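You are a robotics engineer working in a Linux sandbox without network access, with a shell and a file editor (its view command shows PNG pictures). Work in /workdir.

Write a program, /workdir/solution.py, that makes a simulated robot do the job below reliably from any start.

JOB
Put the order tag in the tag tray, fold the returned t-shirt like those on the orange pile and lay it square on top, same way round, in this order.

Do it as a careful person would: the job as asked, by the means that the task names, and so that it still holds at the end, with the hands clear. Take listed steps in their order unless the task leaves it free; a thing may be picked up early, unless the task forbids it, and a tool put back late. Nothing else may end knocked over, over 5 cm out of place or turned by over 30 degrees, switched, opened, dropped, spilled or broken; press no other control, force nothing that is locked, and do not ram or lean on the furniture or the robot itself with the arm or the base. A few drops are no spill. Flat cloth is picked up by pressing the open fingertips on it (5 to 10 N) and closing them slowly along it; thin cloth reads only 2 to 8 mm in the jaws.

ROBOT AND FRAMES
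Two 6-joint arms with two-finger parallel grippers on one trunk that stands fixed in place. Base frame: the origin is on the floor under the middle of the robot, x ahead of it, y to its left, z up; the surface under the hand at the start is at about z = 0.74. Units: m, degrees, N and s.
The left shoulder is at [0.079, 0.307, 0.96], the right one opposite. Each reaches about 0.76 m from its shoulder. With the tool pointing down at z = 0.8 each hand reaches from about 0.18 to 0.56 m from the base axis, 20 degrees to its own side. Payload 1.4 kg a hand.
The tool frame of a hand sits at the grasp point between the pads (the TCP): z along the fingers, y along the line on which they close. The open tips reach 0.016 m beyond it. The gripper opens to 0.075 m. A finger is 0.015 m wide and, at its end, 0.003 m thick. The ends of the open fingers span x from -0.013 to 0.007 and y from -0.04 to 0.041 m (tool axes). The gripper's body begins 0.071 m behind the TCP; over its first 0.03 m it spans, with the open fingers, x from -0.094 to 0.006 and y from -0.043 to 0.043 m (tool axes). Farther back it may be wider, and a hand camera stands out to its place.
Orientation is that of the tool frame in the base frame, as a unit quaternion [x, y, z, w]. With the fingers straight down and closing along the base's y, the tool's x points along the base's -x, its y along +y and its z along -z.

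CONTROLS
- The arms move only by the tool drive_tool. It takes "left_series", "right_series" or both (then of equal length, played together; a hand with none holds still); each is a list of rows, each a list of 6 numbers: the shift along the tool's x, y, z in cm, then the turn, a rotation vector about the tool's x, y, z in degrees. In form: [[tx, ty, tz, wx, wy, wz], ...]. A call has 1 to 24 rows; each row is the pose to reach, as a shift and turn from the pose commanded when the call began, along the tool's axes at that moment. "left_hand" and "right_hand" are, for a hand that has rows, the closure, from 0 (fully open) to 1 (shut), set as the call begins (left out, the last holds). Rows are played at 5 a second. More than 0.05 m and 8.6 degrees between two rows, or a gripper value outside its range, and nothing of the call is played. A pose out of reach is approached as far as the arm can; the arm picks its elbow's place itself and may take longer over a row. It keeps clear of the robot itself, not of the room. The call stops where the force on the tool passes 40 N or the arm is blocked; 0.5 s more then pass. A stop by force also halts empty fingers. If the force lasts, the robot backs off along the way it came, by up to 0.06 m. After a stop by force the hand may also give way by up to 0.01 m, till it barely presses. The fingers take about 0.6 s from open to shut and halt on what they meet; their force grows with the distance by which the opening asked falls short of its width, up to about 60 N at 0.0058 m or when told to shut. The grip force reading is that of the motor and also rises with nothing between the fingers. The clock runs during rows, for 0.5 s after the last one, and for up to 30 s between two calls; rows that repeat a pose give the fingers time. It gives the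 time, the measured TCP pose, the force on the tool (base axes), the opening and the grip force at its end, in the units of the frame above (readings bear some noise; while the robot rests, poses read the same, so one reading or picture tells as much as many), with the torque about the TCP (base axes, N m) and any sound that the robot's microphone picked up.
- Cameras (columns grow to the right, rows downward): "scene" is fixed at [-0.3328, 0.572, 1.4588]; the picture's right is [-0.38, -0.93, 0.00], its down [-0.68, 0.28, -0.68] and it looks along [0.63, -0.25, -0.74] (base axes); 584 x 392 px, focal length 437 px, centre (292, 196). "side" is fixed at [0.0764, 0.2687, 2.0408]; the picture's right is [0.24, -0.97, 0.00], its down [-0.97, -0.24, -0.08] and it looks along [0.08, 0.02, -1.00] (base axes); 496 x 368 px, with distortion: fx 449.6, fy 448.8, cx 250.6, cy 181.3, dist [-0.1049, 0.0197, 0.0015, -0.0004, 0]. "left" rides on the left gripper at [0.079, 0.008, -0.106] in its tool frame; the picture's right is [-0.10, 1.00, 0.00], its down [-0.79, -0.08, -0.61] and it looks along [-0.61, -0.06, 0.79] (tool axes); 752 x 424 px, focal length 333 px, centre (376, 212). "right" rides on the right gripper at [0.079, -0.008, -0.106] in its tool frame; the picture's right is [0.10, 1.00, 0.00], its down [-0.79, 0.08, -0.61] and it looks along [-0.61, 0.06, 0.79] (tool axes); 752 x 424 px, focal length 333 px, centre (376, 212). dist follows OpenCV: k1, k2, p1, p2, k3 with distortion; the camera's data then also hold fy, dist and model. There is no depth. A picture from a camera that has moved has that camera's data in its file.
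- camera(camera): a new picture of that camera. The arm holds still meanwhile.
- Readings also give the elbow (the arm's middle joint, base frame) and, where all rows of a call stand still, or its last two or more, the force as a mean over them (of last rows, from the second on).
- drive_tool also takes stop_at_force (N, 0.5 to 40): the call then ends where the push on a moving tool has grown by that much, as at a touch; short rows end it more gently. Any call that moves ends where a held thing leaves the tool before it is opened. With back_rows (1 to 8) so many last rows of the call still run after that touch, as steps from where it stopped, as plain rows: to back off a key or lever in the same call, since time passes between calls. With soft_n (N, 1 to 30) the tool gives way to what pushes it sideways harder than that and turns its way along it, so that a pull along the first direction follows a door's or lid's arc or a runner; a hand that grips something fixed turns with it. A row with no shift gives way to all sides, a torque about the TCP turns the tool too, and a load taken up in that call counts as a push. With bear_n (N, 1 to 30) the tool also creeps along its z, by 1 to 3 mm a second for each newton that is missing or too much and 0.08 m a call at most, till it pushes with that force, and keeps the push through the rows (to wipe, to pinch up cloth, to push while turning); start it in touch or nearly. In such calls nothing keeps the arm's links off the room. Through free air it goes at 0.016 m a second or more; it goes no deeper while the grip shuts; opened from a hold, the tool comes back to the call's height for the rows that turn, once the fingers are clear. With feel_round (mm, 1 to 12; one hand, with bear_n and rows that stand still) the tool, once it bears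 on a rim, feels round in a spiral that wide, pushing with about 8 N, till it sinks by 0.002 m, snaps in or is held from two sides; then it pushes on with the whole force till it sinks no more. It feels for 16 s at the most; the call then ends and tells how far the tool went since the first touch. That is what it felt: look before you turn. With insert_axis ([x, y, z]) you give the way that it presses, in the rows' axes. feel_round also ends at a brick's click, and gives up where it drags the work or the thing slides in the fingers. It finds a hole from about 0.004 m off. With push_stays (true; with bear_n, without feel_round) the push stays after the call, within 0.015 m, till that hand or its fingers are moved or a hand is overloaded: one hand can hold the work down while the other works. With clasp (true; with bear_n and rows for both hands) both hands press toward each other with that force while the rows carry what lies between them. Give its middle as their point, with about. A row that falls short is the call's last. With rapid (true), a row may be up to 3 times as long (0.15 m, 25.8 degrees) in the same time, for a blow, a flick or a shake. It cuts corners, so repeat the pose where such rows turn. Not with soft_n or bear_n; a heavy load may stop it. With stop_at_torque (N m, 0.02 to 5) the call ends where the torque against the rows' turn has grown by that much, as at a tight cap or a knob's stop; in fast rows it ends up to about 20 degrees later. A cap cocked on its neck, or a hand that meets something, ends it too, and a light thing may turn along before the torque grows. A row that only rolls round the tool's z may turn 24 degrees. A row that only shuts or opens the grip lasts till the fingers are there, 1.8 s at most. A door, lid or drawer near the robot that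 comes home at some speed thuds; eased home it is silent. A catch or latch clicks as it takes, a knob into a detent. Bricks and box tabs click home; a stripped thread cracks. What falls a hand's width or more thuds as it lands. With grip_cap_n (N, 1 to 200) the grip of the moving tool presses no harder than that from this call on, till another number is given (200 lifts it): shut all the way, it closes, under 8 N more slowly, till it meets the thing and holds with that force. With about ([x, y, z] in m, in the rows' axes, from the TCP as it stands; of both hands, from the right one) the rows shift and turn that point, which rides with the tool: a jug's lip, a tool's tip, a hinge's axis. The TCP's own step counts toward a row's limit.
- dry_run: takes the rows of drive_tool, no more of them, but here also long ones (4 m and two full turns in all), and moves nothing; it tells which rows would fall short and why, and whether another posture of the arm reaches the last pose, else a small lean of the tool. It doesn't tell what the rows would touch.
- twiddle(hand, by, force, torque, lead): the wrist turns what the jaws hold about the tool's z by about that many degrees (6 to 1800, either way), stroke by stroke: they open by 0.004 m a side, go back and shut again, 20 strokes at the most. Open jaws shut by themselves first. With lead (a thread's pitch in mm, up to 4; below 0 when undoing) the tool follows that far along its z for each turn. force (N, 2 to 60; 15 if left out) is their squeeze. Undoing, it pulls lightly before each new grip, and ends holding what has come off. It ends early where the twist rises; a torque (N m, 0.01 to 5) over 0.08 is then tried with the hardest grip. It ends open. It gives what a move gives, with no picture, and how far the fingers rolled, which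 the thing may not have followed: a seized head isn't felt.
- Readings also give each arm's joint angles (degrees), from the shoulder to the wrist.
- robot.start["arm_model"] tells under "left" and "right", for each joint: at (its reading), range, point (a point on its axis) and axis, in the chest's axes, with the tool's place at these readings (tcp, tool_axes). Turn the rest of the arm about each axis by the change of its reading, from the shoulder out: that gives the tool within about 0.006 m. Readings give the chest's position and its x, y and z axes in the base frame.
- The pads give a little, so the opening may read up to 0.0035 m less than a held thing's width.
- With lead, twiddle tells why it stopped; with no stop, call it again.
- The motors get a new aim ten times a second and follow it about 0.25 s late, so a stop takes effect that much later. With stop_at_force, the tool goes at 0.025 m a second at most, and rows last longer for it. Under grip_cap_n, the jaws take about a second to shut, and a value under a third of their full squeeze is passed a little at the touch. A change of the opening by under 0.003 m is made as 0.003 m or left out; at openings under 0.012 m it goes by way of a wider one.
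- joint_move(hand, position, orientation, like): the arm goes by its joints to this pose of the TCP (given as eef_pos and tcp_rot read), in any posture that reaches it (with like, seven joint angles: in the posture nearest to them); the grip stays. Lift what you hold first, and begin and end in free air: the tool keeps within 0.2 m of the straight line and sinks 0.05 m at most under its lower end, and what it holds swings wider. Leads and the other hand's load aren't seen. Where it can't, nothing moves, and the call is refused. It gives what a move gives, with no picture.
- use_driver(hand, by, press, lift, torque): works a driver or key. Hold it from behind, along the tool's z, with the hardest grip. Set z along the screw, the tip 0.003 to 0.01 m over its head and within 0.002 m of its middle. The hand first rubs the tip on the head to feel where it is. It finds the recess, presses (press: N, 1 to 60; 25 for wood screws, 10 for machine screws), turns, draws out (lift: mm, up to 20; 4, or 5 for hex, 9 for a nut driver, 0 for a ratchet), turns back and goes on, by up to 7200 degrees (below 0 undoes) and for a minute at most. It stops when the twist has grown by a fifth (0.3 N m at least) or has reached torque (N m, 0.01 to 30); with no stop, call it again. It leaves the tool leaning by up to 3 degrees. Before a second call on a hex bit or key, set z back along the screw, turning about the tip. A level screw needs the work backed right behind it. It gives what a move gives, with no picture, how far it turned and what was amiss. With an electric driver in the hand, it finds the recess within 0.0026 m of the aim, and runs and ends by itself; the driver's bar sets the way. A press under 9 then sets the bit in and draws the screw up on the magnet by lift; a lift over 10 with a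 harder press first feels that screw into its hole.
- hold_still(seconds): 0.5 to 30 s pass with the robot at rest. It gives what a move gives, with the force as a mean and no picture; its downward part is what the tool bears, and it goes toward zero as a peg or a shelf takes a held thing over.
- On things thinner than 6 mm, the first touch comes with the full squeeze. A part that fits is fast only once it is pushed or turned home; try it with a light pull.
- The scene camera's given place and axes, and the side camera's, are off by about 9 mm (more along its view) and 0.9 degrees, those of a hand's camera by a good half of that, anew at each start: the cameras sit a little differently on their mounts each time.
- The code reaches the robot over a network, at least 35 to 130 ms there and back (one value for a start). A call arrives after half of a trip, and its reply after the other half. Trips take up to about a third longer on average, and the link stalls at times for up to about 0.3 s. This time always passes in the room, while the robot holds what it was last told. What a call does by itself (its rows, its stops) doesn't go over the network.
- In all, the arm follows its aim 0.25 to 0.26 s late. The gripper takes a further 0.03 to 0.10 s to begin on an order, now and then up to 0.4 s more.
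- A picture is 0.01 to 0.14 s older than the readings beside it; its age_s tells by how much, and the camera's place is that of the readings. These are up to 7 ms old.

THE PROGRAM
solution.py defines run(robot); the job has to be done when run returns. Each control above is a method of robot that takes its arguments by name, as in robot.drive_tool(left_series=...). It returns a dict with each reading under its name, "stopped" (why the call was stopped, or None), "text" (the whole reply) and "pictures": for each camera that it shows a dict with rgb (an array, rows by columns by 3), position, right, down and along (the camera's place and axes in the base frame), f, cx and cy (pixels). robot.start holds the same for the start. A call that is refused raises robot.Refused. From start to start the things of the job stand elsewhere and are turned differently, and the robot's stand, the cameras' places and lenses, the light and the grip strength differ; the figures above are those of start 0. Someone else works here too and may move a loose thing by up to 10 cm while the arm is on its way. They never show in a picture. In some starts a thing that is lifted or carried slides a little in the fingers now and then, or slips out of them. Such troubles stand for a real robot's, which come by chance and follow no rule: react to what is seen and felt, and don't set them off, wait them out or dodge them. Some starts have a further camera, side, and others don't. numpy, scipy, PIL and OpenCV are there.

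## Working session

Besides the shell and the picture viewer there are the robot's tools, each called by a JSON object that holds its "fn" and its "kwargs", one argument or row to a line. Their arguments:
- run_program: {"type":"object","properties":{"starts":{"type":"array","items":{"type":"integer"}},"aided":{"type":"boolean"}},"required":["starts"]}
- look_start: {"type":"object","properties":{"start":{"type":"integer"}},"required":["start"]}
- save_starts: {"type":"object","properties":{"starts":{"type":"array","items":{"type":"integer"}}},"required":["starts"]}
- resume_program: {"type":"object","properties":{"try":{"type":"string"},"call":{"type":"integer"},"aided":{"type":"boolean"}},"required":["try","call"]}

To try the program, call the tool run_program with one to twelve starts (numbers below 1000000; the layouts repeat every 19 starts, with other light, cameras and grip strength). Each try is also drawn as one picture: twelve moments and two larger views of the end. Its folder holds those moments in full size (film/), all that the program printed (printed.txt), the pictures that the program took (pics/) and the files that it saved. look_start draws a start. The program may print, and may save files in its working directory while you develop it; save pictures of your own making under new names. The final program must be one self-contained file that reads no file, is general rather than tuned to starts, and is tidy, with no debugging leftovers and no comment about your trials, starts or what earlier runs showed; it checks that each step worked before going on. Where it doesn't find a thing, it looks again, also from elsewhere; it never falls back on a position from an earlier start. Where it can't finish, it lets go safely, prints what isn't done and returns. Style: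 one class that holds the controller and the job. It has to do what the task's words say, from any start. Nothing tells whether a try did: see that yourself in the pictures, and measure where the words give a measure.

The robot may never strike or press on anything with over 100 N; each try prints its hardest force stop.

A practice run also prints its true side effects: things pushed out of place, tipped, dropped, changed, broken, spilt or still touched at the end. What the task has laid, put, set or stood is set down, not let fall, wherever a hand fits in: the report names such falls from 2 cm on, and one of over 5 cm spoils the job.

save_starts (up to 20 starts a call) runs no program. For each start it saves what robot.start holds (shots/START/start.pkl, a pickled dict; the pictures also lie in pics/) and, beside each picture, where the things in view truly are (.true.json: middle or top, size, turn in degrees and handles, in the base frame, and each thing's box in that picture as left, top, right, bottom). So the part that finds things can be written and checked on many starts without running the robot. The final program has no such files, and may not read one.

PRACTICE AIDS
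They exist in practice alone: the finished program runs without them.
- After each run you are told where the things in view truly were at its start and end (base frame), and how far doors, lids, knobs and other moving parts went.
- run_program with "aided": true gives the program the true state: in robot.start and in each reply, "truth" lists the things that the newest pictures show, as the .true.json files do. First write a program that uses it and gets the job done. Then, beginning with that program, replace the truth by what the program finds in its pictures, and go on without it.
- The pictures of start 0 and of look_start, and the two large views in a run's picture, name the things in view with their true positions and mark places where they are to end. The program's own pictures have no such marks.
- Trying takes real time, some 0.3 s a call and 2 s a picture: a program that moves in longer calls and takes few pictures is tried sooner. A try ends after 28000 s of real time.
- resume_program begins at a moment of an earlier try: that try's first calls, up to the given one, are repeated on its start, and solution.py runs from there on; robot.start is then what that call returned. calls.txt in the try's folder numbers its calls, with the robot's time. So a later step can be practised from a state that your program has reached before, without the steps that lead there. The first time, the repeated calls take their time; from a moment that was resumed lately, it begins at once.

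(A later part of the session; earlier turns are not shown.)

```bash
cd /workdir && cat src/g_job.py src/i_run.py src/z_dev.py; cat dev/tr.sh; cat tmp/t91.py
```

```text
    # --------------------------------------------------------------- making room

    def plan_tray_slide(self, goal):
        """A hand and its poses astride one wall of the tray, where that is and at a goal; or None."""
        options = []
        for hand, side, along, tilt in itertools.product(HANDS, range(0, 360, 90), (90, -90), range(-24, 33, 8)):
            wall = self.direction(side) * (np.array(SIZES['tray'][:2]) / 2 - 0.002)
            poses = [(self.point(self.to_base(place, wall), 0.034), self.attitude(place[2] + side + along, tilt))
                     for place in (self.places['tray'], goal)]
            if all(self.reaches(hand, position + rise * UP, axes) for position, axes in poses for rise in (0, 0.04)):
                options.append((abs(tilt) + 2000 * max(0, 0.035 - self.clearance(poses[0][0], ['tag']))
                                + 0.1 * abs(self.joints_for(hand, *poses[0])[5]), hand, poses))
        return min(options, key=lambda option: option[0])[1:] if options else None

    def slide_tray(self, goal):
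        """Take the tray by a wall and slide it to a place; whether it is now there."""
        for _ in range(6):
            self.relocate(self.look_for('tray'), 'tag')
            tray = self.places['tray']
            turn = self.wrap(goal[2] - tray[2], 90)
            if np.linalg.norm(goal[:2] - tray[:2]) < 0.018 and abs(turn) < 10:
                return True
            plan = self.plan_tray_slide(np.r_[goal[:2], tray[2] + turn])
            if plan is None:
                break
            hand, (first, last) = plan
            self.travel(hand, (first[0] + 0.04 * UP, first[1]), 0.1, 0.04)
            if self.locate([self.shoot(hand)], 'tray') and np.linalg.norm(self.places['tray'][:2] - tray[:2]) > 0.015:
                continue
            self.holding[hand] = True
            if self.move({hand: [self.correct(hand, first)]}, 0.08):
                self.set_jaws([hand], 0.0, grip_cap_n=25)
                self.move({hand: [self.correct(hand, last)]}, 0.08)
                self.places['tray'] = tray + np.r_[(self.actual(hand)[0] - first[0])[:2], turn]
            self.let_go([hand], opening=0.03)
        return False

    def parking_place(self, thing, end):
        """The place within a hand's reach where a thing is most out of the way of a lay with this end."""
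        place, home, size = self.places[thing], self.homes.get(thing, self.places[thing]), self.sizes[thing][0] / 2
        spots = np.vstack([place[:2], self.grid((-0.1, -0.9), (0.8, 0.9), 0.02).reshape(-1, 2)])
        lay = (*self.to_base(end, (-0.17, 0)), end[2], 0.53, 0.5)
        radius = np.minimum.reduce([self.radius(hand, spots) for hand in (HANDS if thing == 'pile' else [self.nearer_hand(place)])])
        fits = np.minimum.reduce([self.room(spots, ()) - size - 0.012, 0.55 - radius, radius - 0.25,
                                  self.clearance(spots, {'tray', 'pile'} - {thing}) - size - 0.1,
                                  self.outside(MOUNTING_PLATE, spots) - size - 0.05]) > 0
        score = np.minimum(self.outside(lay, spots) - size, 0.1) - 0.15 * np.linalg.norm(spots - home[:2], axis=1)
        score[1:] -= 0.02 + ~fits[1:]
        return np.r_[spots[score.argmax()], place[2]]

    def make_room(self):
        """Move the tray, and the pile if need be, away from where both hands work best."""
        self.look_for('tray')
        self.track_pile()
        (beside, end), (without, free_end) = self.plan_final_lay(['pile']), self.plan_final_lay([])
        crowded = without > beside + 0.02
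        goal = self.parking_place('tray', free_end if crowded else end)
        if (goal != self.places['tray']).any():
            self.homes.setdefault('tray', self.places['tray'])
            self.slide_tray(goal)
        if crowded:
            self.homes.setdefault('pile', self.places['pile'])
            heap = self.watch(self.hanging_place())
            self.slide_pile(self.parking_place('pile', free_end),
                            [(*heap['middle'], 0.0, *3 * heap['points'].std(axis=0))], 0.04)

    # ------------------------------------------------------------------- the job

    def pile_up(self, shirt, packet):
        """Slide the pile before the folded t-shirt and draw that up on it."""
        self.track_pile()
        self.homes.setdefault('pile', self.places['pile'])
        for _ in range(3):
            before = self.place_in(packet, (-packet[3] / 2 - PILE_FOOT[0] / 2 - 0.035, 0, 0))
            if not self.slide_pile(before, [packet]):
                raise RuntimeError('the pile does not come within reach of both hands')
            self.track_pile(HANDS)
            if self.carry_to_pile(shirt, packet):
                if self.inspect_pile():
                    return
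                break
            shirt = self.watch(packet[:2], 0.012)
            packet = self.fit_box(shirt, packet, PACKET)
            if not self.is_neat(shirt, packet):
                break
        raise RuntimeError('the t-shirt does not lie square on the pile')

    def fold_and_pile(self):
        """Spread, fold and pile the t-shirt, from wherever it lies."""
        self.leniency = next(self.leniencies)
        if self.sizes['pile'] == LOADED_PILE:
            self.take_off_pile()
        self.make_room()
        self.pile_up(*self.fold(*self.spread(self.watch(self.hanging_place()))))

    def put_pile_back(self):
        if 'pile' in self.homes:
            self.track_pile()
            if not self.slide_pile(self.homes['pile']):
                raise RuntimeError('the pile is not back in its place')

    def put_tray_back(self):
        if 'tray' in self.homes and not self.slide_tray(self.homes['tray']):
            raise RuntimeError('the tray is not back in its place')
        if 'tray' in self.homes and self.outside(self.box_of('tray'), self.places['tag']) > 0:
            self.put_tag_in_tray()

    def persist(self, step, tries):
        """Do a step; where it fails, let go, draw back and begin it anew. Whether it was done."""
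        trouble = None
        for attempt in range(tries + 1):
            try:
                if trouble:
                    self.command = {hand: self.read_pose(hand) for hand in HANDS}
                    self.set_down()
                    self.rest()
                if attempt < tries:
                    step()
                    return True
            except (RuntimeError, self.robot.Refused) as error:
                trouble = error
        print(f'Not done: {step.__name__.replace("_", " ")} ({trouble}).')
        return False

    def work(self):
        """Do the job's steps in their order, put back what was moved aside, and draw the hands clear."""
        steps = [self.survey, self.put_tag_in_tray, self.fold_and_pile]
        while steps and self.persist(steps[0], MOST_TRIES):
            steps.pop(0)
        for step in steps[1:]:
            print(f'Not begun: {step.__name__.replace("_", " ")}.')
        for step in (self.put_pile_back, self.put_tray_back, self.rest):
            self.persist(step, 2)


def run(robot):
    ShirtFolder(robot).work()


import pickle, time, traceback
class Budget(Exception): pass
BUDGET=16; CALLS=1350
class Dev(ShirtFolder):
    def __init__(s, robot):
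        super().__init__(robot); s.n=0; s.f=open('trace.txt','w'); s.lf=open('log.pkl','wb'); s.truth={}; s.keep(robot.start); s.t0=time.time()
        s.dump('start',None,{k:v for k,v in robot.start.items() if k!='pictures'},list(robot.start['pictures']))
    def keep(s,r):
        for t in r.get('truth') or []:
            if t['name'].startswith('folded') and t['centre'][2]<0.785: continue
            s.truth[t['name']]=t
    def dump(s,*a): pickle.dump((s.n,)+a,s.lf); s.lf.flush()
    def say(s,*a): print(f"[{s.n}] t={s.reading['time_s']:.0f}/{time.time()-s.t0:.0f}",*[np.round(x,3) if isinstance(x,(np.ndarray,float)) else x for x in a],file=s.f,flush=True)
    def call(s,control,**k):
        if s.n>CALLS: raise Budget()
        r=super().call(control,**k); s.n+=1; s.keep(r); s.lastreply=r
        d={a:b for a,b in r.items() if a not in('pictures','text')}
        if control=='camera':
            p=dict(r['pictures'][k['camera']]); p['rgb']=cv2.imencode('.jpg',p['rgb'][:,:,::-1],[1,96,cv2.IMWRITE_JPEG_SAMPLING_FACTOR,cv2.IMWRITE_JPEG_SAMPLING_FACTOR_444])[1]; d['pictures']={k['camera']:p}
        s.dump(control,k,d,dict(s.command))
        if r.get('stopped'): s.say('STOP',r['stopped'])
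        return r
    def keep_track(s,hand,*a):
        c=s.command[hand]; ok=super().keep_track(hand,*a)
        if not ok: s.say('SHORT',hand,'cmd',c[0],'read',s.read_pose(hand)[0],s.angle_between(c[1],s.read_pose(hand)[1]),s.reading[hand+'_wrist_force'])
        return ok
    def data(s,tag,d): s.dump('data',tag,d,None)
    def watch(s,*a,**k):
        sh=super().watch(*a,**k); s.record(sh); return sh
    def record(s,sh,**k):
        t=s.truth.get('returned t-shirt',{}); s.data('shirt',dict(outline=sh['outline'],print=sh['print'],truth=t,views=[v['n'] for v in sh['views']],**k)); s.say('shirt area',sh['area'],'open',t.get('lies_open'))
    def shoot(s,c):
        v=super().shoot(c); v['n']=s.n; return v
    def realign(s,h,*a):
        r=super().realign(h,*a); s.ra[h]=r; return r
    ra={}
    def pinch(s,poses,*a,**k):
        ok=super().pinch(poses,*a,**k); s.data('pinch',{h:p[0]+0.015*p[1][:,2] for h,p in poses.items()})
        for h,p in poses.items(): s.say('pinch',h,p[0][:2],'shift',np.round(s.ra[h]*1000),'miss',np.round((s.actual(h)[0]-p[0]-np.r_[s.ra[h],0])*1000),'tilt',round(np.degrees(np.arccos(-p[1][2,2]))),'w',s.grip_width(h))
        return ok
    def set_jaws(s,hands,opening,**k):
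        r=super().set_jaws(hands,opening,**k)
        if 'bear_n' in k and not all(map(s.has_cloth,hands)): s.say('EMPTY',[h for h in hands if not s.has_cloth(h)])
        return r
    def judge(s):
        if 'returned t-shirt' not in s.truth: return
        t=s.truth['returned t-shirt']; p=s.truth['folded orange t-shirt']; p=(*p['centre'][:2],p['yaw']+90); L=lambda x:np.round(1000*s.to_local(p,x)).astype(int).tolist()
        s.say('JUDGE corners',L(t['corners']),'neck',L(t['neck']),'own',L(t['own_corners']),'z',[round(1000*(c[2]-.802)) for c in t['own_corners']+[t['neck']]],'top',round(t['top_z']-.802,3))
    def piles(s):
        T=sorted([t for t in s.lastreply.get('truth') or [] if t['name'].startswith('folded')],key=lambda t:-t['centre'][2]); T=[(*t['centre'][:2],t['yaw']+90) for t in T]
        return T and (np.round(T[0],3), [np.round(np.r_[1000*s.to_local(T[0],t[:2]),t[2]-T[0][2]]).tolist() for t in T[1:]])
    def track_pile(s,*a,**k):
        g=s.places['pile']; V=super().track_pile(*a,**k); s.say('pile guess',g,'seen',s.places['pile'],*s.piles()); return V
    def bear_down(s,h,*a):
        r=super().bear_down(h,*a); s.fs.append(round(s.reading[h+'_wrist_force'][2])); return r
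    def drag_pile(s,h,way,*a):
        s.fs=[]; super().drag_pile(h,way,*a); s.say('drag',h,way[0][0],way[-1][0],'tilt',[round(np.degrees(np.arccos(-p[1][2,2]))) for p in way],s.fs)
    def lay_out(s,*a):
        s.say('lay',*a); s.nl+=1; return super().lay_out(*a)
    nl=0
    def plan_grasp(s,*a):
        if s.nl>=BUDGET: raise Budget()
        g=super().plan_grasp(*a); s.say('grasp',g and g[0]); return g
    def lift_and_stretch(s,*a):
        w=super().lift_and_stretch(*a); s.say('width',w); return w
    def fetch(s,*a): s.say('fetch'); s.nl+=1; return super().fetch(*a)
    def set_down(s): s.say('SETDOWN',s.holding); return super().set_down()
    def spread(s,*a):
        r=super().spread(*a); s.state('flat'); s.say('FLAT',r[1]); return r
    def fold_sides(s,*a):
        r=super().fold_sides(*a); s.state('strip'); s.say('STRIP'); return r
    def is_neat(s,sh,pk):
        r=super().is_neat(sh,pk); sun=s.read_print(sh['views'],s.place_in(pk,PILE_SUN),0.02); s.state('packet')
        s.say('PACKET',r,pk,'out',np.percentile(s.outside(pk,sh['outline']),98),'sun',None if sun is None else np.r_[s.to_local(pk,sun),sun[2]-pk[2]]); return r
    def slide_tray(s,g):
        s.say('tray from',s.places['tray'],'to',g); r=super().slide_tray(g); t=s.truth.get('tag tray',{}); s.say('TRAY',r,s.places['tray'],t.get('centre'),t.get('yaw')); s.state('tray'); return r
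    def slide_pile(s,g,*a):
        s.say('pile to',g); r=super().slide_pile(g,*a); s.say('SLID',r,s.places['pile']-g); s.state('slid')
        if not a: s.data('snap',[v['n'] for v in s.view_pile(None)]); s.judge()
        return r
    def inspect_pile(s):
        r=super().inspect_pile(); s.say('INSPECT',r,s.sun); s.state('laid'); s.judge(); s.say(*s.piles()); return r
    def persist(s,step,tries):
        def logged():
            s.say('STEP',step.__name__)
            try: step()
            except Exception as e: s.say('FAILED',traceback.format_exc()[-700:] if not isinstance(e,RuntimeError) else repr(e)); raise
            s.state(step.__name__)
        logged.__name__=step.__name__
        return super().persist(logged,tries)
    def state(s,tag): s.dump('state',tag,{k:v for k,v in s.__dict__.items() if k in('errors','places','table','truth','holding','homes','sun','sizes','fixtures','casts')},None)
def run(robot):
    s=Dev(robot)
    try: main(s)
    except Exception: s.say(traceback.format_exc())
    s.state('end'); s.say('end')
def restore(s,errors,places,table,casts=None):
    s.casts=casts or dict.fromkeys(errors,(0,0))
    s.errors={k:np.array(v) for k,v in errors.items()}; s.places={k:np.array(v) for k,v in places.items()}; s.table=np.array(table)
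    s.fixed_cameras=[k for k in errors if k not in HANDS]; s.fixtures=[*ROBOT_PARTS,s.wall()]; s.state('restored')
#!/bin/bash
grep "^\[" /workdir/runs/$1/trace.txt | grep -v "pinch \|shirt area\|Traceback\|FAILED line" | sed 's/t=[0-9]*\/[0-9]* //; s/array//g; s/; the commanded pose.*//; s/  */ /g; s/0\././g; s/(the readings are from after the stop)//' | cut -c1-${2:-230}
import sys,re; sys.path.insert(0,'/workdir/dev')
from rep import *
T=[]
for d in sorted(glob.glob('/workdir/runs/'+sys.argv[1]+'_start*')):
    if not os.path.exists(d+'/trace.txt') or 'PACKET' not in open(d+'/trace.txt').read(): continue
    L=Log(d,-1); b=L.b
    for i,(n,tag,x) in enumerate(L.states):
        if tag!='packet': continue
        l=[l for l in open(d+'/trace.txt') if l.startswith(f'[{n}]') and 'PACKET' in l][0]
        m=re.match(r'\[(\d+)\] \S+ PACKET (\w+) \[(.*?)\] out',l); pk=np.array(m[3].split(),float)
        if pk[3]>.27: continue
        L.use(i); x=[x for k,t,x in L.data if t=='shirt' and k<=n][-1]; V=[L.view(k) for k in x['views']]
        sh=b.chart(V,0.012); pk=b.fit_box(sh,pk,M.PACKET); loc=b.to_local(pk,sh['outline']); out=b.outside(pk,sh['outline'])
        collar=(loc[:,0]>0)&(np.abs(loc[:,1])<0.075); sun=b.sun_on(sh); s2=b.read_print([v for v in V if v['tool'] is not None],b.place_in(pk,M.PILE_SUN),0.02)
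        t=x['truth']; C=np.round(1000*b.to_local(pk,t['corners'])).astype(int).tolist() if t else None
        print(len(T),d[-11:],n,m[2][0],'box',np.round(pk[3:]*1000),'collar',round(1000*out[collar].max()),'rest',np.round(1000*np.percentile(out[~collar],[97,99,100])),'sun',None if sun is None else np.round(1000*b.to_local(pk,sun)),'read',None if s2 is None else np.round(np.r_[1000*b.to_local(pk,s2),s2[2]-pk[2]]),C,flush=True)
        v=[v for v in V if v['tool'] is not None][1]; g=b.grid((-.16,-.14),(.16,.14),.001)[::-1,::-1]
        px=b.pixels_of(v,np.dstack([b.to_base(pk,g),np.full(g.shape[:2],.755)])).astype('f4'); im=cv2.remap(v['rgb'][:,:,::-1].copy(),px,None,cv2.INTER_LINEAR)
        P=lambda p:(int(140-1000*p[1]),int(160-1000*p[0]))
        for p in loc: cv2.circle(im,P(p),0,(255,0,0))
        cv2.rectangle(im,P(pk[3:5]/2),P(-pk[3:5]/2),(255,255,255)); cv2.putText(im,f'{len(T)} {d[-3:]} {m[2][0]}',(2,14),0,.5,(0,0,0),2); T.append(im)
save(T,6)
```

```bash
cd /workdir && sed -n 240,335p src/d_cloth.py
```

```text
    def close_on_cloth(self, aims, force):
        """Bear on the cloth and shut the fingers."""
        self.holding.update(dict.fromkeys(aims, True))
        self.touch_down(aims, force)
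        self.set_jaws(aims, 0.0, bear_n=force, grip_cap_n=60)

    def pinch(self, poses, shirt, opening=0.04, tries=3):
        """Pinch the cloth at a pose for each hand; the corrections of the aims, or None if one got none."""
        if not self.hover({hand: self.lean(hand, position + 0.05 * UP, axes) for hand, (position, axes) in poses.items()}, opening):
            return None
        shifts = {hand: self.realign(hand, shirt, position[:2]) for hand, (position, _) in poses.items()}
        if max(map(np.linalg.norm, shifts.values())) > 0.035:
            return None
        for attempt in range(tries):
            aims = {}
            for hand, (position, axes) in poses.items():
                inward = shirt['middle'] - position[:2]
                # On a stretched arm, leaning fingers slide forward as they bear down, so they start a little short.
                short = np.interp(self.radius(hand, position), (0.35, 0.6), (0.0, 0.016)) * axes[:2, 2]
                aims[hand] = self.shifted(hand, (position, axes),
                                          shifts[hand] - short + 0.005 * attempt * inward / np.linalg.norm(inward))
            self.close_on_cloth(aims, 6 + attempt)
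            poses = {hand: pose for hand, pose in poses.items() if not self.has_cloth(hand)}
            if not poses:
                return shifts
            self.move({hand: [(aims[hand][0] + 0.025 * UP, aims[hand][1])] for hand in poses}, 0.12)
            self.set_jaws(poses, opening + 0.008 * (attempt + 1))
        return None

    def has_cloth(self, hand):
        return self.grip_width(hand) > 0.0008

    def let_go(self, hands, stroke=None, opening=0.025):
        """Open the fingers, stroke the pinched end flat if asked to, and draw them up till they shut on nothing."""
        self.set_jaws(hands, opening)
        if stroke:
            self.move(stroke, 0.1)
        self.holding.update(dict.fromkeys(hands, False))
        low = {hand: self.aimed(hand) for hand in hands}
        for attempt in range(1, 4):
            self.raise_hands(low, 0.07)
            self.set_jaws(low, 0.0)
            low = {hand: pose for hand, pose in low.items() if self.has_cloth(hand)}
            if not low:
                return
            self.move({hand: [pose] for hand, pose in low.items()}, 0.1)
            self.set_jaws(low, 0.05)
            self.move({hand: [self.leaned(hand, position - 0.03 * attempt * axes[:, 2], axes)]
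                       for hand, (position, axes) in low.items()}, 0.1)
        self.raise_hands(low, 0.07)

    def set_down(self):
        """Lower whatever the hands hold, hanging cloth on a free part of the table, and let go."""
        full = [hand for hand in HANDS if self.holding[hand] and self.has_cloth(hand)]
        hands = [hand for hand in full if self.aimed(hand)[0][2] > TABLE_Z + 0.16]
        for _ in range(3):
            if hands and self.arms_gap({hand: self.aimed(hand) for hand in HANDS}) < 0.04:
                self.step_apart()
        if len(hands) == 2:
            width = np.clip(self.hands_apart(), 0.22, 0.3)
            self.lay_out(width, self.plan_lay(width, 0.2, 0.12), 0.2)
        elif hands:
            hand = hands[0]
            self.let_go([self.other(hand)])
            self.rest([self.other(hand)])
            self.trail(hand, [])
        else:
            for hand in full:
                position, axes = self.aimed(hand)
                self.move({hand: [(self.point(position, min(position[2] - TABLE_Z, 0.025)), axes)]}, 0.1, stop_at_force=10)
        if any(self.holding.values()):
            self.let_go([hand for hand in HANDS if self.holding[hand]], opening=0.06)

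    def pair(self, middle, facing, width, height):
        """Poses of both hands side by side, on a line across the direction that they face."""
        poses = {}
        for hand, side in zip(HANDS, (0.5, -0.5)):
            spot = np.asarray(middle) + side * width * self.direction(facing + 90)
            roll = np.clip(0.7 * self.wrap(facing - self.azimuth(hand, spot)), -50, 50)
            poses[hand] = self.stance(hand, self.point(spot, height), roll)
        return poses

    def move_pair(self, steps, **options):
        poses = [pose for pose in (self.pair(*step) for step in steps) if all(pose.values())]
        return bool(poses) and self.move({hand: [pose[hand] for pose in poses] for hand in HANDS}, **options)

    # ----------------------------------------------------------------- spreading

    def hands_apart(self):
        return np.linalg.norm(self.actual('left')[0] - self.actual('right')[0])

    def hanging_place(self):
        """Where the hands hold the cloth up: ahead of the robot, well over the table."""
        spots = np.c_[np.full(41, 0.44), np.linspace(-0.2, 0.2, 41)]
        return spots[(np.minimum(self.room(spots), 0.16) - 0.1 * np.abs(spots[:, 1])).argmax()]
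```

```bash
cd /workdir && for s in 95 96 103 104 105 106 107 108 109 110 111 112; do echo "== $s"; grep -E "FLAT|STRIP|PACKET|INSPECT|JUDGE|FAILED|EMPTY" runs/042_start$s/trace.txt | sed 's/t=[0-9]*\/[0-9]* //; s/  */ /g; s/0\././g' | cut -c1-190; done
```

```text
== 95
[500] FLAT [6.95000e-01 1.06000e-01 1.56767e+02]
[644] STRIP
[652] EMPTY ['left']
[670] PACKET False [ .507 .193 -22.177 .397 .184] out .009 sun None
[695] PACKET False [ .599 .157 -2.509 .199 .186] out .011 sun None
[695] FAILED RuntimeError('the t-shirt is not folded neatly')
[895] FLAT [6.90000e-01 1.09000e-01 1.59128e+02]
[967] STRIP
[992] PACKET True [ .65 .153 -16.526 .211 .175] out .011 sun [-.028 -.008 -.874]
[1061] INSPECT True [-.036 -.01 -.454]
[1061] JUDGE corners [[-109, -91], [100, -95], [95, 81], [-93, 90]] neck [104, -18] own [[69, 6], [61, -79], [-20, -40], [-4, 13]] z [10, 8, 5, 19, 2] top .037
[1146] JUDGE corners [[-108, -91], [101, -96], [97, 80], [-91, 91]] neck [105, -18] own [[71, 6], [61, -79], [-18, -41], [-3, 12]] z [10, 8, 5, 19, 2] top .037
== 96
[335] FLAT [ 6.75000e-01 -1.09000e-01 2.04308e+02]
[391] EMPTY ['left']
[438] STRIP
[446] EMPTY ['left', 'right']
[464] PACKET False [ .489 -.184 23.424 .41 .185] out .009 sun None
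[472] EMPTY ['left']
[489] PACKET False [ .486 -.184 22.944 .409 .184] out .01 sun None
[515] PACKET False [ .621 -.126 23.188 .224 .191] out .021 sun None
[515] FAILED RuntimeError('the t-shirt is not folded neatly')
[825] FAILED n.py", line 2181, in logged
 r=super().spread(*a); s.state('flat'); s.say('FLAT',r[1]); return r
 r=super().spread(*a); s.state('flat'); s.say('FLAT',r[1]); return r
== 103
[313] FLAT [6.63000e-01 3.60000e-02 1.77176e+02]
[458] FAILED RuntimeError('a side of the t-shirt is not folded in')
[609] FLAT [6.56000e-01 3.10000e-02 1.78748e+02]
[644] EMPTY ['left']
[668] STRIP
[668] FAILED RuntimeError('the t-shirt is not folded neatly')
[853] FLAT [6.60000e-01 3.50000e-02 1.75042e+02]
[908] STRIP
[933] PACKET False [ .623 .059 -2.952 .226 .2 ] out .019 sun [-.02 -.015 -2.244]
[933] FAILED RuntimeError('the t-shirt is not folded neatly')
[989] FAILED n.py", line 2181, in logged
 r=super().spread(*a); s.state('flat'); s.say('FLAT',r[1]); return r
 r=super().spread(*a); s.state('flat'); s.say('FLAT',r[1]); return r
== 104
[242] FLAT [7.09000e-01 1.00000e-03 1.83548e+02]
[316] STRIP
[341] PACKET True [6.570e-01 3.000e-03 9.582e+00 2.220e-01 1.810e-01] out .014 sun [-.022 -.009 -.42 ]
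[413] INSPECT True [-2.500e-02 -2.000e-03 2.018e+00]
[413] JUDGE corners [[-101, 81], [-101, -73], [105, -77], [105, 89]] neck [114, 7] own [[81, 63], [64, 16], [13, -41], [-14, 62]] z [8, 13, 13, 10, 1] top .04
[497] JUDGE corners [[-102, 77], [-101, -77], [106, -81], [107, 85]] neck [115, 3] own [[83, 59], [64, 12], [14, -45], [-14, 58]] z [8, 13, 13, 10, 1] top .04
== 105
[344] FLAT [ .653 -. 177.591]
[398] STRIP
[423] PACKET False [.638 .019 6.971 .248 .189] out .013 sun [-.013 -.009 -5.483]
[423] FAILED RuntimeError('the t-shirt is not folded neatly')
[684] FLAT [6.60000e-01 6.00000e-03 1.80314e+02]
[738] STRIP
[738] FAILED RuntimeError('the t-shirt is not folded neatly')
[853] FAILED n.py", line 2181, in logged
 r=super().spread(*a); s.state('flat'); s.say('FLAT',r[1]); return r
 r=super().spread(*a); s.state('flat'); s.say('FLAT',r[1]); return r
== 106
[222] FLAT [ 6.58000e-01 -2.00000e-03 1.80945e+02]
[274] STRIP
[299] PACKET True [.621 .004 2.932 .234 .182] out .008 sun [-.01 -.006 -1.414]
[394] INSPECT False [-.003 . 2.784]
[394] JUDGE corners [[-84, 92], [-84, -80], [156, -70], [130, 102]] neck [133, -3] own [[67, 42], [57, -20], [101, -51], [53, 35]] z [9, 11, 1, 9, -30] top .03
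[394] FAILED RuntimeError('the t-shirt does not lie square on the pile')
[763] FLAT [6.5800e-01 4.0000e-03 1.8012e+02]
[815] STRIP
[840] PACKET False [.632 .006 .152 .249 .182] out .008 sun [-.022 . 1.636]
[840] FAILED RuntimeError('the t-shirt is not folded neatly')
[1045] FLAT [ 6.67000e-01 -3.00000e-03 1.79201e+02]
[1097] STRIP
[1122] PACKET True [.606 .005 2.343 .213 .195] out .008 sun [-.033 -.005 2.28 ]
[1221] INSPECT True [-.043 -.005 3.367]
[1221] JUDGE corners [[-111, 89], [-97, -73], [100, -94], [88, 100]] neck [100, 18] own [[80, 62], [81, -5], [22, -11], [-42, 33]] z [11, 15, 19, 6, 2] top .036
[1350] JUDGE corners [[-100, -73], [100, -96], [90, 99], [-110, 89]] neck [101, 18] own [[81, 60], [82, -7], [21, -11], [-41, 32]] z [11, 15, 19, 5, 2] top .036
[1351] FAILED olution.py", line 805, in look_for
== 107
[278] FLAT [ 6.57000e-01 -5.00000e-03 1.78484e+02]
[333] STRIP
[359] PACKET True [ 5.890e-01 -2.000e-03 -3.795e+00 2.180e-01 1.740e-01] out .01 sun [-.031 -.007 -.794]
[467] INSPECT True [-.042 -.017 -6.057]
[467] JUDGE corners [[-110, -80], [84, -115], [105, 39], [-100, 74]] neck [97, -34] own [[83, 32], [71, -17], [-24, -40], [-42, 32]] z [9, 9, 10, 24, 2] top .043
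[604] JUDGE corners [[-109, -86], [87, -116], [107, 36], [-100, 69]] neck [100, -37] own [[84, 29], [72, -19], [-21, -44], [-41, 27]] z [9, 9, 10, 24, 2] top .042
== 108
[121] EMPTY ['right']
[127] EMPTY ['right']
[284] FLAT [6.58000e-01 1.00000e-03 1.80384e+02]
[336] STRIP
[361] PACKET True [.627 .01 3.114 .228 .185] out .009 sun [-6.000e-03 1.000e-02 8.618e+00]
[473] INSPECT False [-.003 .005 1.239]
[473] JUDGE corners [[-85, -77], [159, -62], [134, 94], [-88, 89]] neck [136, -11] own [[65, 22], [67, -30], [45, -39], [68, 60]] z [7, 10, 9, 13, -24] top .033
[473] FAILED RuntimeError('the t-shirt does not lie square on the pile')
[752] FLAT [6.57000e-01 1.00000e-03 1.79487e+02]
[805] STRIP
[831] PACKET True [.63 .005 1.871 .244 .186] out .016 sun [-.016 -.01 -3.191]
[924] INSPECT False [-.011 -.006 .648]
[924] JUDGE corners [[-105, 87], [-104, -86], [135, -79], [111, 107]] neck [124, 2] own [[50, 51], [54, -18], [54, 26], [41, 63]] z [18, 10, 7, 9, -18] top .035
[924] FAILED RuntimeError('the t-shirt does not lie square on the pile')
[1208] FLAT [6.65000e-01 6.00000e-03 1.81004e+02]
[1285] STRIP
[1310] PACKET True [ .629 -.011 5.098 .225 .211] out .019 sun None
[1351] FAILED ~^^^^^^^^^^^^^^^^^^^^^^^^^^^^^^^^^^^^
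== 109
[153] EMPTY ['left']
[412] FLAT [6.5200e-01 2.0000e-03 1.7883e+02]
[465] STRIP
[473] EMPTY ['left']
[490] PACKET False [ .446 .016 -2.52 .421 .173] out .017 sun None
[498] EMPTY ['left']
[516] PACKET False [ .446 .017 -2.597 .42 .174] out .018 sun None
[541] PACKET False [ .589 .02 -2.155 .199 .186] out .009 sun [-.016 -.019 -7.64 ]
[541] FAILED RuntimeError('the t-shirt is not folded neatly')
[694] FLAT [6.55000e-01 3.00000e-03 1.80764e+02]
[747] STRIP
[755] EMPTY ['left']
[773] PACKET False [ .438 .034 -1.895 .421 .183] out .005 sun None
[798] PACKET False [ .605 .021 -1.652 .214 .187] out .029 sun [ 1.000e-03 -5.000e-03 1.843e+00]
[798] FAILED RuntimeError('the t-shirt is not folded neatly')
[916] FAILED n.py", line 2181, in logged
 r=super().spread(*a); s.state('flat'); s.say('FLAT',r[1]); return r
 r=super().spread(*a); s.state('flat'); s.say('FLAT',r[1]); return r
== 110
[306] FLAT [6.50000e-01 6.00000e-03 1.80886e+02]
[361] STRIP
[387] PACKET False [.623 .011 1.393 .234 .18 ] out .019 sun [-.024 -.006 .452]
[387] FAILED RuntimeError('the t-shirt is not folded neatly')
[604] FLAT [ 6.50000e-01 -3.00000e-03 1.81551e+02]
[660] STRIP
[668] EMPTY ['left']
[685] PACKET False [.451 .006 1.485 .423 .162] out .006 sun None
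[710] PACKET True [.644 .011 2.695 .241 .173] out .015 sun [-2.000e-03 -1.500e-02 -5.047e+00]
[796] INSPECT False [ .009 -.013 -2.479]
[796] JUDGE corners [[-108, 82], [-102, -78], [145, -64], [149, 77]] neck [130, -5] own [[22, 19], [37, -9], [93, -2], [123, 33]] z [8, 10, 7, -8, -28] top .033
[796] FAILED RuntimeError('the t-shirt does not lie square on the pile')
[1037] FAILED n.py", line 2181, in logged
 r=super().spread(*a); s.state('flat'); s.say('FLAT',r[1]); return r
 r=super().spread(*a); s.state('flat'); s.say('FLAT',r[1]); return r
== 111
[372] FLAT [ 6.58000e-01 -1.00000e-03 1.81488e+02]
[427] STRIP
[452] PACKET True [ .625 -.006 1.193 .241 .176] out .011 sun [-.022 .003 -2.413]
[528] INSPECT False [-.014 .005 -.089]
[528] JUDGE corners [[-104, 88], [-96, -78], [132, -71], [127, 89]] neck [122, 2] own [[59, 25], [56, -16], [18, -44], [26, 52]] z [15, 9, 9, 9, -14] top .034
[528] FAILED RuntimeError('the t-shirt does not lie square on the pile')
[782] FLAT [6.66000e-01 4.00000e-03 1.78836e+02]
[836] STRIP
[844] EMPTY ['left']
[861] PACKET False [ .476 .013 -1.957 .387 .166] out .042 sun None
[886] PACKET True [.621 .013 .739 .225 .179] out .014 sun [-.013 .006 .581]
[977] INSPECT False [-.011 .011 2.714]
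[977] JUDGE corners [[-94, -80], [150, -29], [124, 101], [-96, 89]] neck [125, 14] own [[68, 30], [59, -27], [18, -8], [10, 68]] z [11, 13, 7, 14, -17] top .037
[977] FAILED RuntimeError('the t-shirt does not lie square on the pile')
[1178] FAILED n.py", line 2181, in logged
 r=super().spread(*a); s.state('flat'); s.say('FLAT',r[1]); return r
 r=super().spread(*a); s.state('flat'); s.say('FLAT',r[1]); return r
== 112
[312] FLAT [ 6.60000e-01 -8.00000e-03 1.77967e+02]
[364] STRIP
[389] PACKET False [.625 .012 3.969 .229 .189] out .023 sun [-.014 -.014 -3.292]
[389] FAILED RuntimeError('the t-shirt is not folded neatly')
[565] FLAT [ 6.58000e-01 -4.00000e-03 1.80284e+02]
[616] STRIP
[624] EMPTY ['left']
[641] PACKET False [.452 .003 1.711 .417 .168] out .009 sun None
[649] EMPTY ['left']
[667] PACKET False [.452 .004 1.936 .422 .169] out .006 sun None
[675] EMPTY ['left']
[693] PACKET False [.45 .005 1.808 .424 .168] out .006 sun None
[718] PACKET False [.623 .009 .958 .221 .178] out .012 sun None
[718] FAILED RuntimeError('the t-shirt is not folded neatly')
[898] FLAT [6.58000e-01 2.00000e-03 1.78318e+02]
[950] STRIP
[975] PACKET False [ .615 .012 -3.784 .211 .179] out .02 sun None
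[975] FAILED RuntimeError('the t-shirt is not folded neatly')
[997] FAILED n.py", line 2181, in logged
 r=super().spread(*a); s.state('flat'); s.say('FLAT',r[1]); return r
 r=super().spread(*a); s.state('flat'); s.say('FLAT',r[1]); return r
```

```bash
cd /workdir && diff src_v11/e_fold.py src/e_fold.py; cat dev/rep.py; cat dev/calls.py; cd dev; OMP_NUM_THREADS=1 python calls.py 042_start106 274 299
```

```text
4c4
<     def plan_fold(self, spots, goals, onward, rest, arch):
---
>     def plan_fold(self, spots, goals, onward, rest, arch, splay=0.0):
13c13
<                 tips[hand].append(self.point(goals[hand] + 0.03 * self.direction(onward), low))
---
>                 tips[hand].append(self.point(goals[hand] + 0.03 * self.direction(onward + SIDES[hand] * splay), low))
93,98c93,98
<         """Bring the shoulders over to the hem with both hands; with each attempt they pinch farther in."""
<         for inset in 0.018 + 0.002 * attempt + np.array([0, 0.012, 0.024, 0.036]):
<             spots = self.corner_spots(shirt, place, inset, 0.017 + 0.005 * attempt)
<             goals = {hand: self.to_base(place, self.to_local(place, spot) * [-1, 1.04] + [2 * HALF_FOLD_AT, 0])
<                      for hand, spot in spots.items()}
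<             ways = self.plan_fold(spots, goals, place[2] + 180, 0.025, 0.3)
---
>         """Bring the shoulders over to the hem, taut between both hands; with each attempt they pinch farther in."""
>         for ease in (0, 0.006, 0.012, 0.024, 0.036):
>             spots = self.corner_spots(shirt, place, 0.018 + 0.002 * attempt + ease, 0.019 + 0.006 * attempt)
>             span = 2 * HALF_FOLD_AT + min(ease, 0.012)
>             goals = {hand: self.to_base(place, self.to_local(place, spot) * [-1, 1.13] + [span, 0]) for hand, spot in spots.items()}
>             ways = self.plan_fold(spots, goals, place[2] + 180, 0.025, 0.3, 15)
113c113,115
<         sun = self.sun_on(shirt)
---
>         sun, (along, across) = self.sun_on(shirt), self.to_local(packet, shirt['outline']).T
>         # The collar's two points stand out of any rectangle.
>         excess = self.outside(packet, shirt['outline']) - 0.009 * ((along > 0) & (np.abs(across) < 0.08))
115c117
<                 and np.percentile(self.outside(packet, shirt['outline']), 99) < 0.013 + self.leniency
---
>                 and np.percentile(excess, 99) < 0.012 + self.leniency
123c125,126
<             if np.percentile(np.abs(self.beyond(STRIP, self.to_local(place, shirt['outline']))), 80) > 0.02 + self.leniency:
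---
>             misfit = np.percentile(np.abs(self.beyond(STRIP, self.to_local(place, shirt['outline']))), 80)
>             if misfit > 0.02 + self.leniency or shirt['area'] < 0.055:
"""offline access to a logged try"""
import sys; sys.path.insert(0,'/workdir/dev')
from fake import *
import glob
np.set_printoptions(precision=3,suppress=True,linewidth=200)
M=module()
def entries(d):
    out=[]
    with open(d+'/log.pkl','rb') as f:
        while True:
            try: out.append(pickle.load(f))
            except EOFError: return out
class One:
    def __init__(s,start): s.start=start
    def camera(s,camera): return s.next
class Log:
    def __init__(s,d,state=None):
        s.E=entries(d); st=dict(s.E[0][3]); st['pictures']={c:{'rgb':cv2.imread(f'{d}/pics/000_{c}.png')[:,:,::-1]} for c in s.E[0][4] if os.path.exists(f'{d}/pics/000_{c}.png')}; s.rob=One(st); s.b=M.ShirtFolder(s.rob)
        s.states=[(e[0],e[2],e[3]) for e in s.E if e[1]=='state']; s.shots=[e[0] for e in s.E if e[1]=='camera']; s.by={e[0]:e for e in s.E if e[1] not in('state','start','data')}
        s.data=[(e[0],e[2],e[3]) for e in s.E if e[1]=='data']
        s.truth={}
        for e in s.by.values():
            for t in e[3].get('truth') or []:
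                if not(t['name'].startswith('folded') and t['centre'][2]<0.785): s.truth.setdefault(t['name'],t)
        if state is not None: s.use(state)
    def use(s,i):
        for k,v in s.states[i][2].items():
            if k!='truth': setattr(s.b,k,v)
        s.b.errors={k:np.r_[v,np.zeros(17)][:17] for k,v in s.b.errors.items()}
    def view(s,n):
        s.b.reading=([s.rob.start]+[x[3] for k,x in s.by.items() if k<n and 'left_eef_pos' in x[3]])[-1]
        e=s.by[n]; c=e[2]['camera']; r=dict(e[3]); p=dict(r['pictures'][c]); p['rgb']=cv2.imdecode(p['rgb'],1)[:,:,::-1].copy(); r['pictures']={c:p}; s.rob.next=r
        v=s.b.shoot(c); v['n']=n; v['truth']=r.get('truth'); return v
    def views(s,a=0,b=1e9): return [s.view(n) for n in s.shots if a<=n<=b]
PAL=np.array([[60,60,60],[130,130,60],[255,60,0],[0,110,255],[0,255,255],[200,230,255]],'u1')
def tile(T,cols):
    h=max(t.shape[0] for t in T); w=max(t.shape[1] for t in T); T=[np.pad(t,((0,h-t.shape[0]),(0,w-t.shape[1]),(0,0))) for t in T]
    while len(T)%cols: T.append(0*T[0])
    return np.vstack([np.hstack(T[i:i+cols]) for i in range(0,len(T),cols)])
def save(T,cols,scale=1,name='m'):
    im=tile(T,cols); cv2.imwrite(f'/workdir/tmp/{name}.png',cv2.resize(im,None,fx=scale,fy=scale,interpolation=cv2.INTER_AREA))
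"""calls.py RUN_startN a b: what was commanded and read"""
from rep import *
L=Log('/workdir/runs/'+sys.argv[1],-1)
for n in range(int(sys.argv[2]),int(sys.argv[3])+1):
    e=L.by[n]; k=e[2]; r=e[3]
    if e[1]=='camera': print(n,'cam',k['camera']); continue
    o={a:(len(v) if 'series' in a else round(v,2)) for a,v in k.items()}; s=f"{n} t={r['time_s']:.1f} {' '.join(a[:1]+a[-2:]+'='+str(v) for a,v in o.items())}"
    for h in M.HANDS:
        if h+'_series' in k:
            c=e[4][h]; s+=f" | {h[0]} cmd {np.round(c[0],3)} d {np.round(1000*(np.array(r[h+'_eef_pos'])-c[0]))} j {np.round(np.delete(r[h+'_joint angles'],2))} w {r[h+'_grip_width']} f {np.round(r[h+'_wrist_force'])}"
    print(s.replace('. ',' ').replace('.]',']').replace('  ',' ').replace('  ',' '),{a:v for a,v in r.items() if a not in ('truth',) and isinstance(v,str)} or '')
274 cam side
275 t=396.6 rid=1 les=9 lnd=0.6 | l cmd [0.257 0.056 0.801] d [-0 4 1] j [ 29 29 122 34 63 81] w 0.0301 f [ 0 -0 2] 
276 t=398.9 rid=1 res=9 rnd=0.6 | r cmd [ 0.245 -0.07 0.809] d [ 1 -4 -3] j [ 30 20 133 26 68 84] w 0.0301 f [-0 -0 1] 
277 cam left
278 cam right
279 t=400.2 les=2 res=2 | l cmd [0.259 0.056 0.766] d [ 1 4 -1] j [ 29 36 123 28 63 81] w 0.0301 f [-1 -0 1] | r cmd [ 0.247 -0.072 0.773] d [ 1 -1 1] j [ 30 26 134 18 68 84] w 0.0301 f [-1 0 1] 
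280 t=401.0 les=1 res=1 | l cmd [0.258 0.052 0.758] d [-1 1 2] j [ 30 38 122 26 62 82] w 0.0298 f [-1 2 4] | r cmd [ 0.246 -0.071 0.764] d [ 0 -0 2] j [ 30 28 134 16 67 84] w 0.0298 f [-1 -3 7] 
281 t=402.2 b_n=6 les=3 res=3 | l cmd [0.258 0.052 0.758] d [-1 -0 2] j [ 30 38 122 26 62 82] w 0.0298 f [1 2 5] | r cmd [ 0.246 -0.071 0.764] d [-0 -0 2] j [ 30 28 134 16 67 84] w 0.0298 f [ 0 -2 7] 
282 t=407.8 b_n=6 g_n=60 les=1 lnd=1.0 res=1 rnd=1.0 | l cmd [0.257 0.051 0.754] d [ 1 -3 5] j [ 30 38 122 25 61 83] w 0.0028 f [1 2 8] | r cmd [ 0.246 -0.07 0.762] d [1 2 5] j [ 30 28 135 15 66 84] w 0.0031 f [ 2 -0 7] 
283 t=413.0 les=22 res=22 | l cmd [0.667 0.079 0.771] d [-3 -1 2] j [ 8 76 58 -10 50 47] w 0.0022 f [-0 -0 -1] | r cmd [ 0.674 -0.078 0.794] d [-2 -1 2] j [ 9 72 57 -1 58 52] w 0.0028 f [-5 -1 0] 
284 t=413.9 les=1 lnd=0.73 res=1 rnd=0.73 | l cmd [0.667 0.079 0.771] d [-1 -1 2] j [ 8 76 58 -10 51 47] w 0.0201 f [-2 -1 1] | r cmd [ 0.674 -0.078 0.794] d [-0 -2 4] j [ 9 72 56 -1 58 51] w 0.0198 f [-3 -0 0] 
285 t=415.3 les=4 res=4 | l cmd [0.691 0.084 0.773] d [-1 -0 -2] j [14 71 59 -4 79 40] w 0.0201 f [0 1 0] | r cmd [ 0.699 -0.086 0.793] d [-1 -2 3] j [ 8 75 56 -16 58 52] w 0.0198 f [1 0 1] 
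286 t=416.3 les=2 res=2 | l cmd [0.692 0.084 0.842] d [-0 1 -2] j [14 63 58 5 79 39] w 0.0201 f [ 0 0 -2] | r cmd [ 0.699 -0.085 0.862] d [-1 -2 -2] j [ 8 67 58 -9 58 52] w 0.0198 f [-0 -0 -2] 
287 t=417.3 les=1 lnd=1.0 res=1 rnd=1.0 | l cmd [0.692 0.085 0.842] d [-0 1 -2] j [14 63 58 5 79 39] w 0.0 f [ 2 -1 -1] | r cmd [ 0.699 -0.086 0.862] d [-0 -2 -0] j [ 8 67 58 -8 58 52] w 0.0 f [ 0 -0 -1] 
288 t=419.9 rid=1 les=10 lnd=1.0 | l cmd [0.246 0.142 1.037] d [ 1 -1 1] j [40 -1 92 83 90 0] w 0.0 f [-1 0 1] 
289 cam left
290 t=421.6 rid=1 les=5 lnd=1.0 | l cmd [0.446 0.176 1.036] d [1 0 2] j [18 31 50 84 91 1] w 0.0 f [-2 1 -3] 
291 cam left
292 t=424.1 rid=1 les=9 | l cmd [0.235 0.461 1.036] d [ 1 -0 2] j [-42 -2 93 83 92 5] w 0.0 f [ 0 1 -0] 
293 t=426.7 rid=1 res=10 rnd=1.0 | r cmd [ 0.237 -0.124 1.039] d [1 1 1] j [43 -0 91 82 87 2] w 0.0 f [0 1 1] 
294 cam right
295 t=428.4 rid=1 res=5 rnd=1.0 | r cmd [ 0.443 -0.167 1.042] d [-2 -4 2] j [18 28 54 82 87 0] w 0.0 f [-2 0 -2] 
296 cam right
297 t=430.9 rid=1 res=9 | r cmd [ 0.234 -0.474 1.04 ] d [-2 2 0] j [-46 -2 92 83 87 -1] w 0.0 f [-1 -0 -0] 
298 cam scene
299 cam side
```

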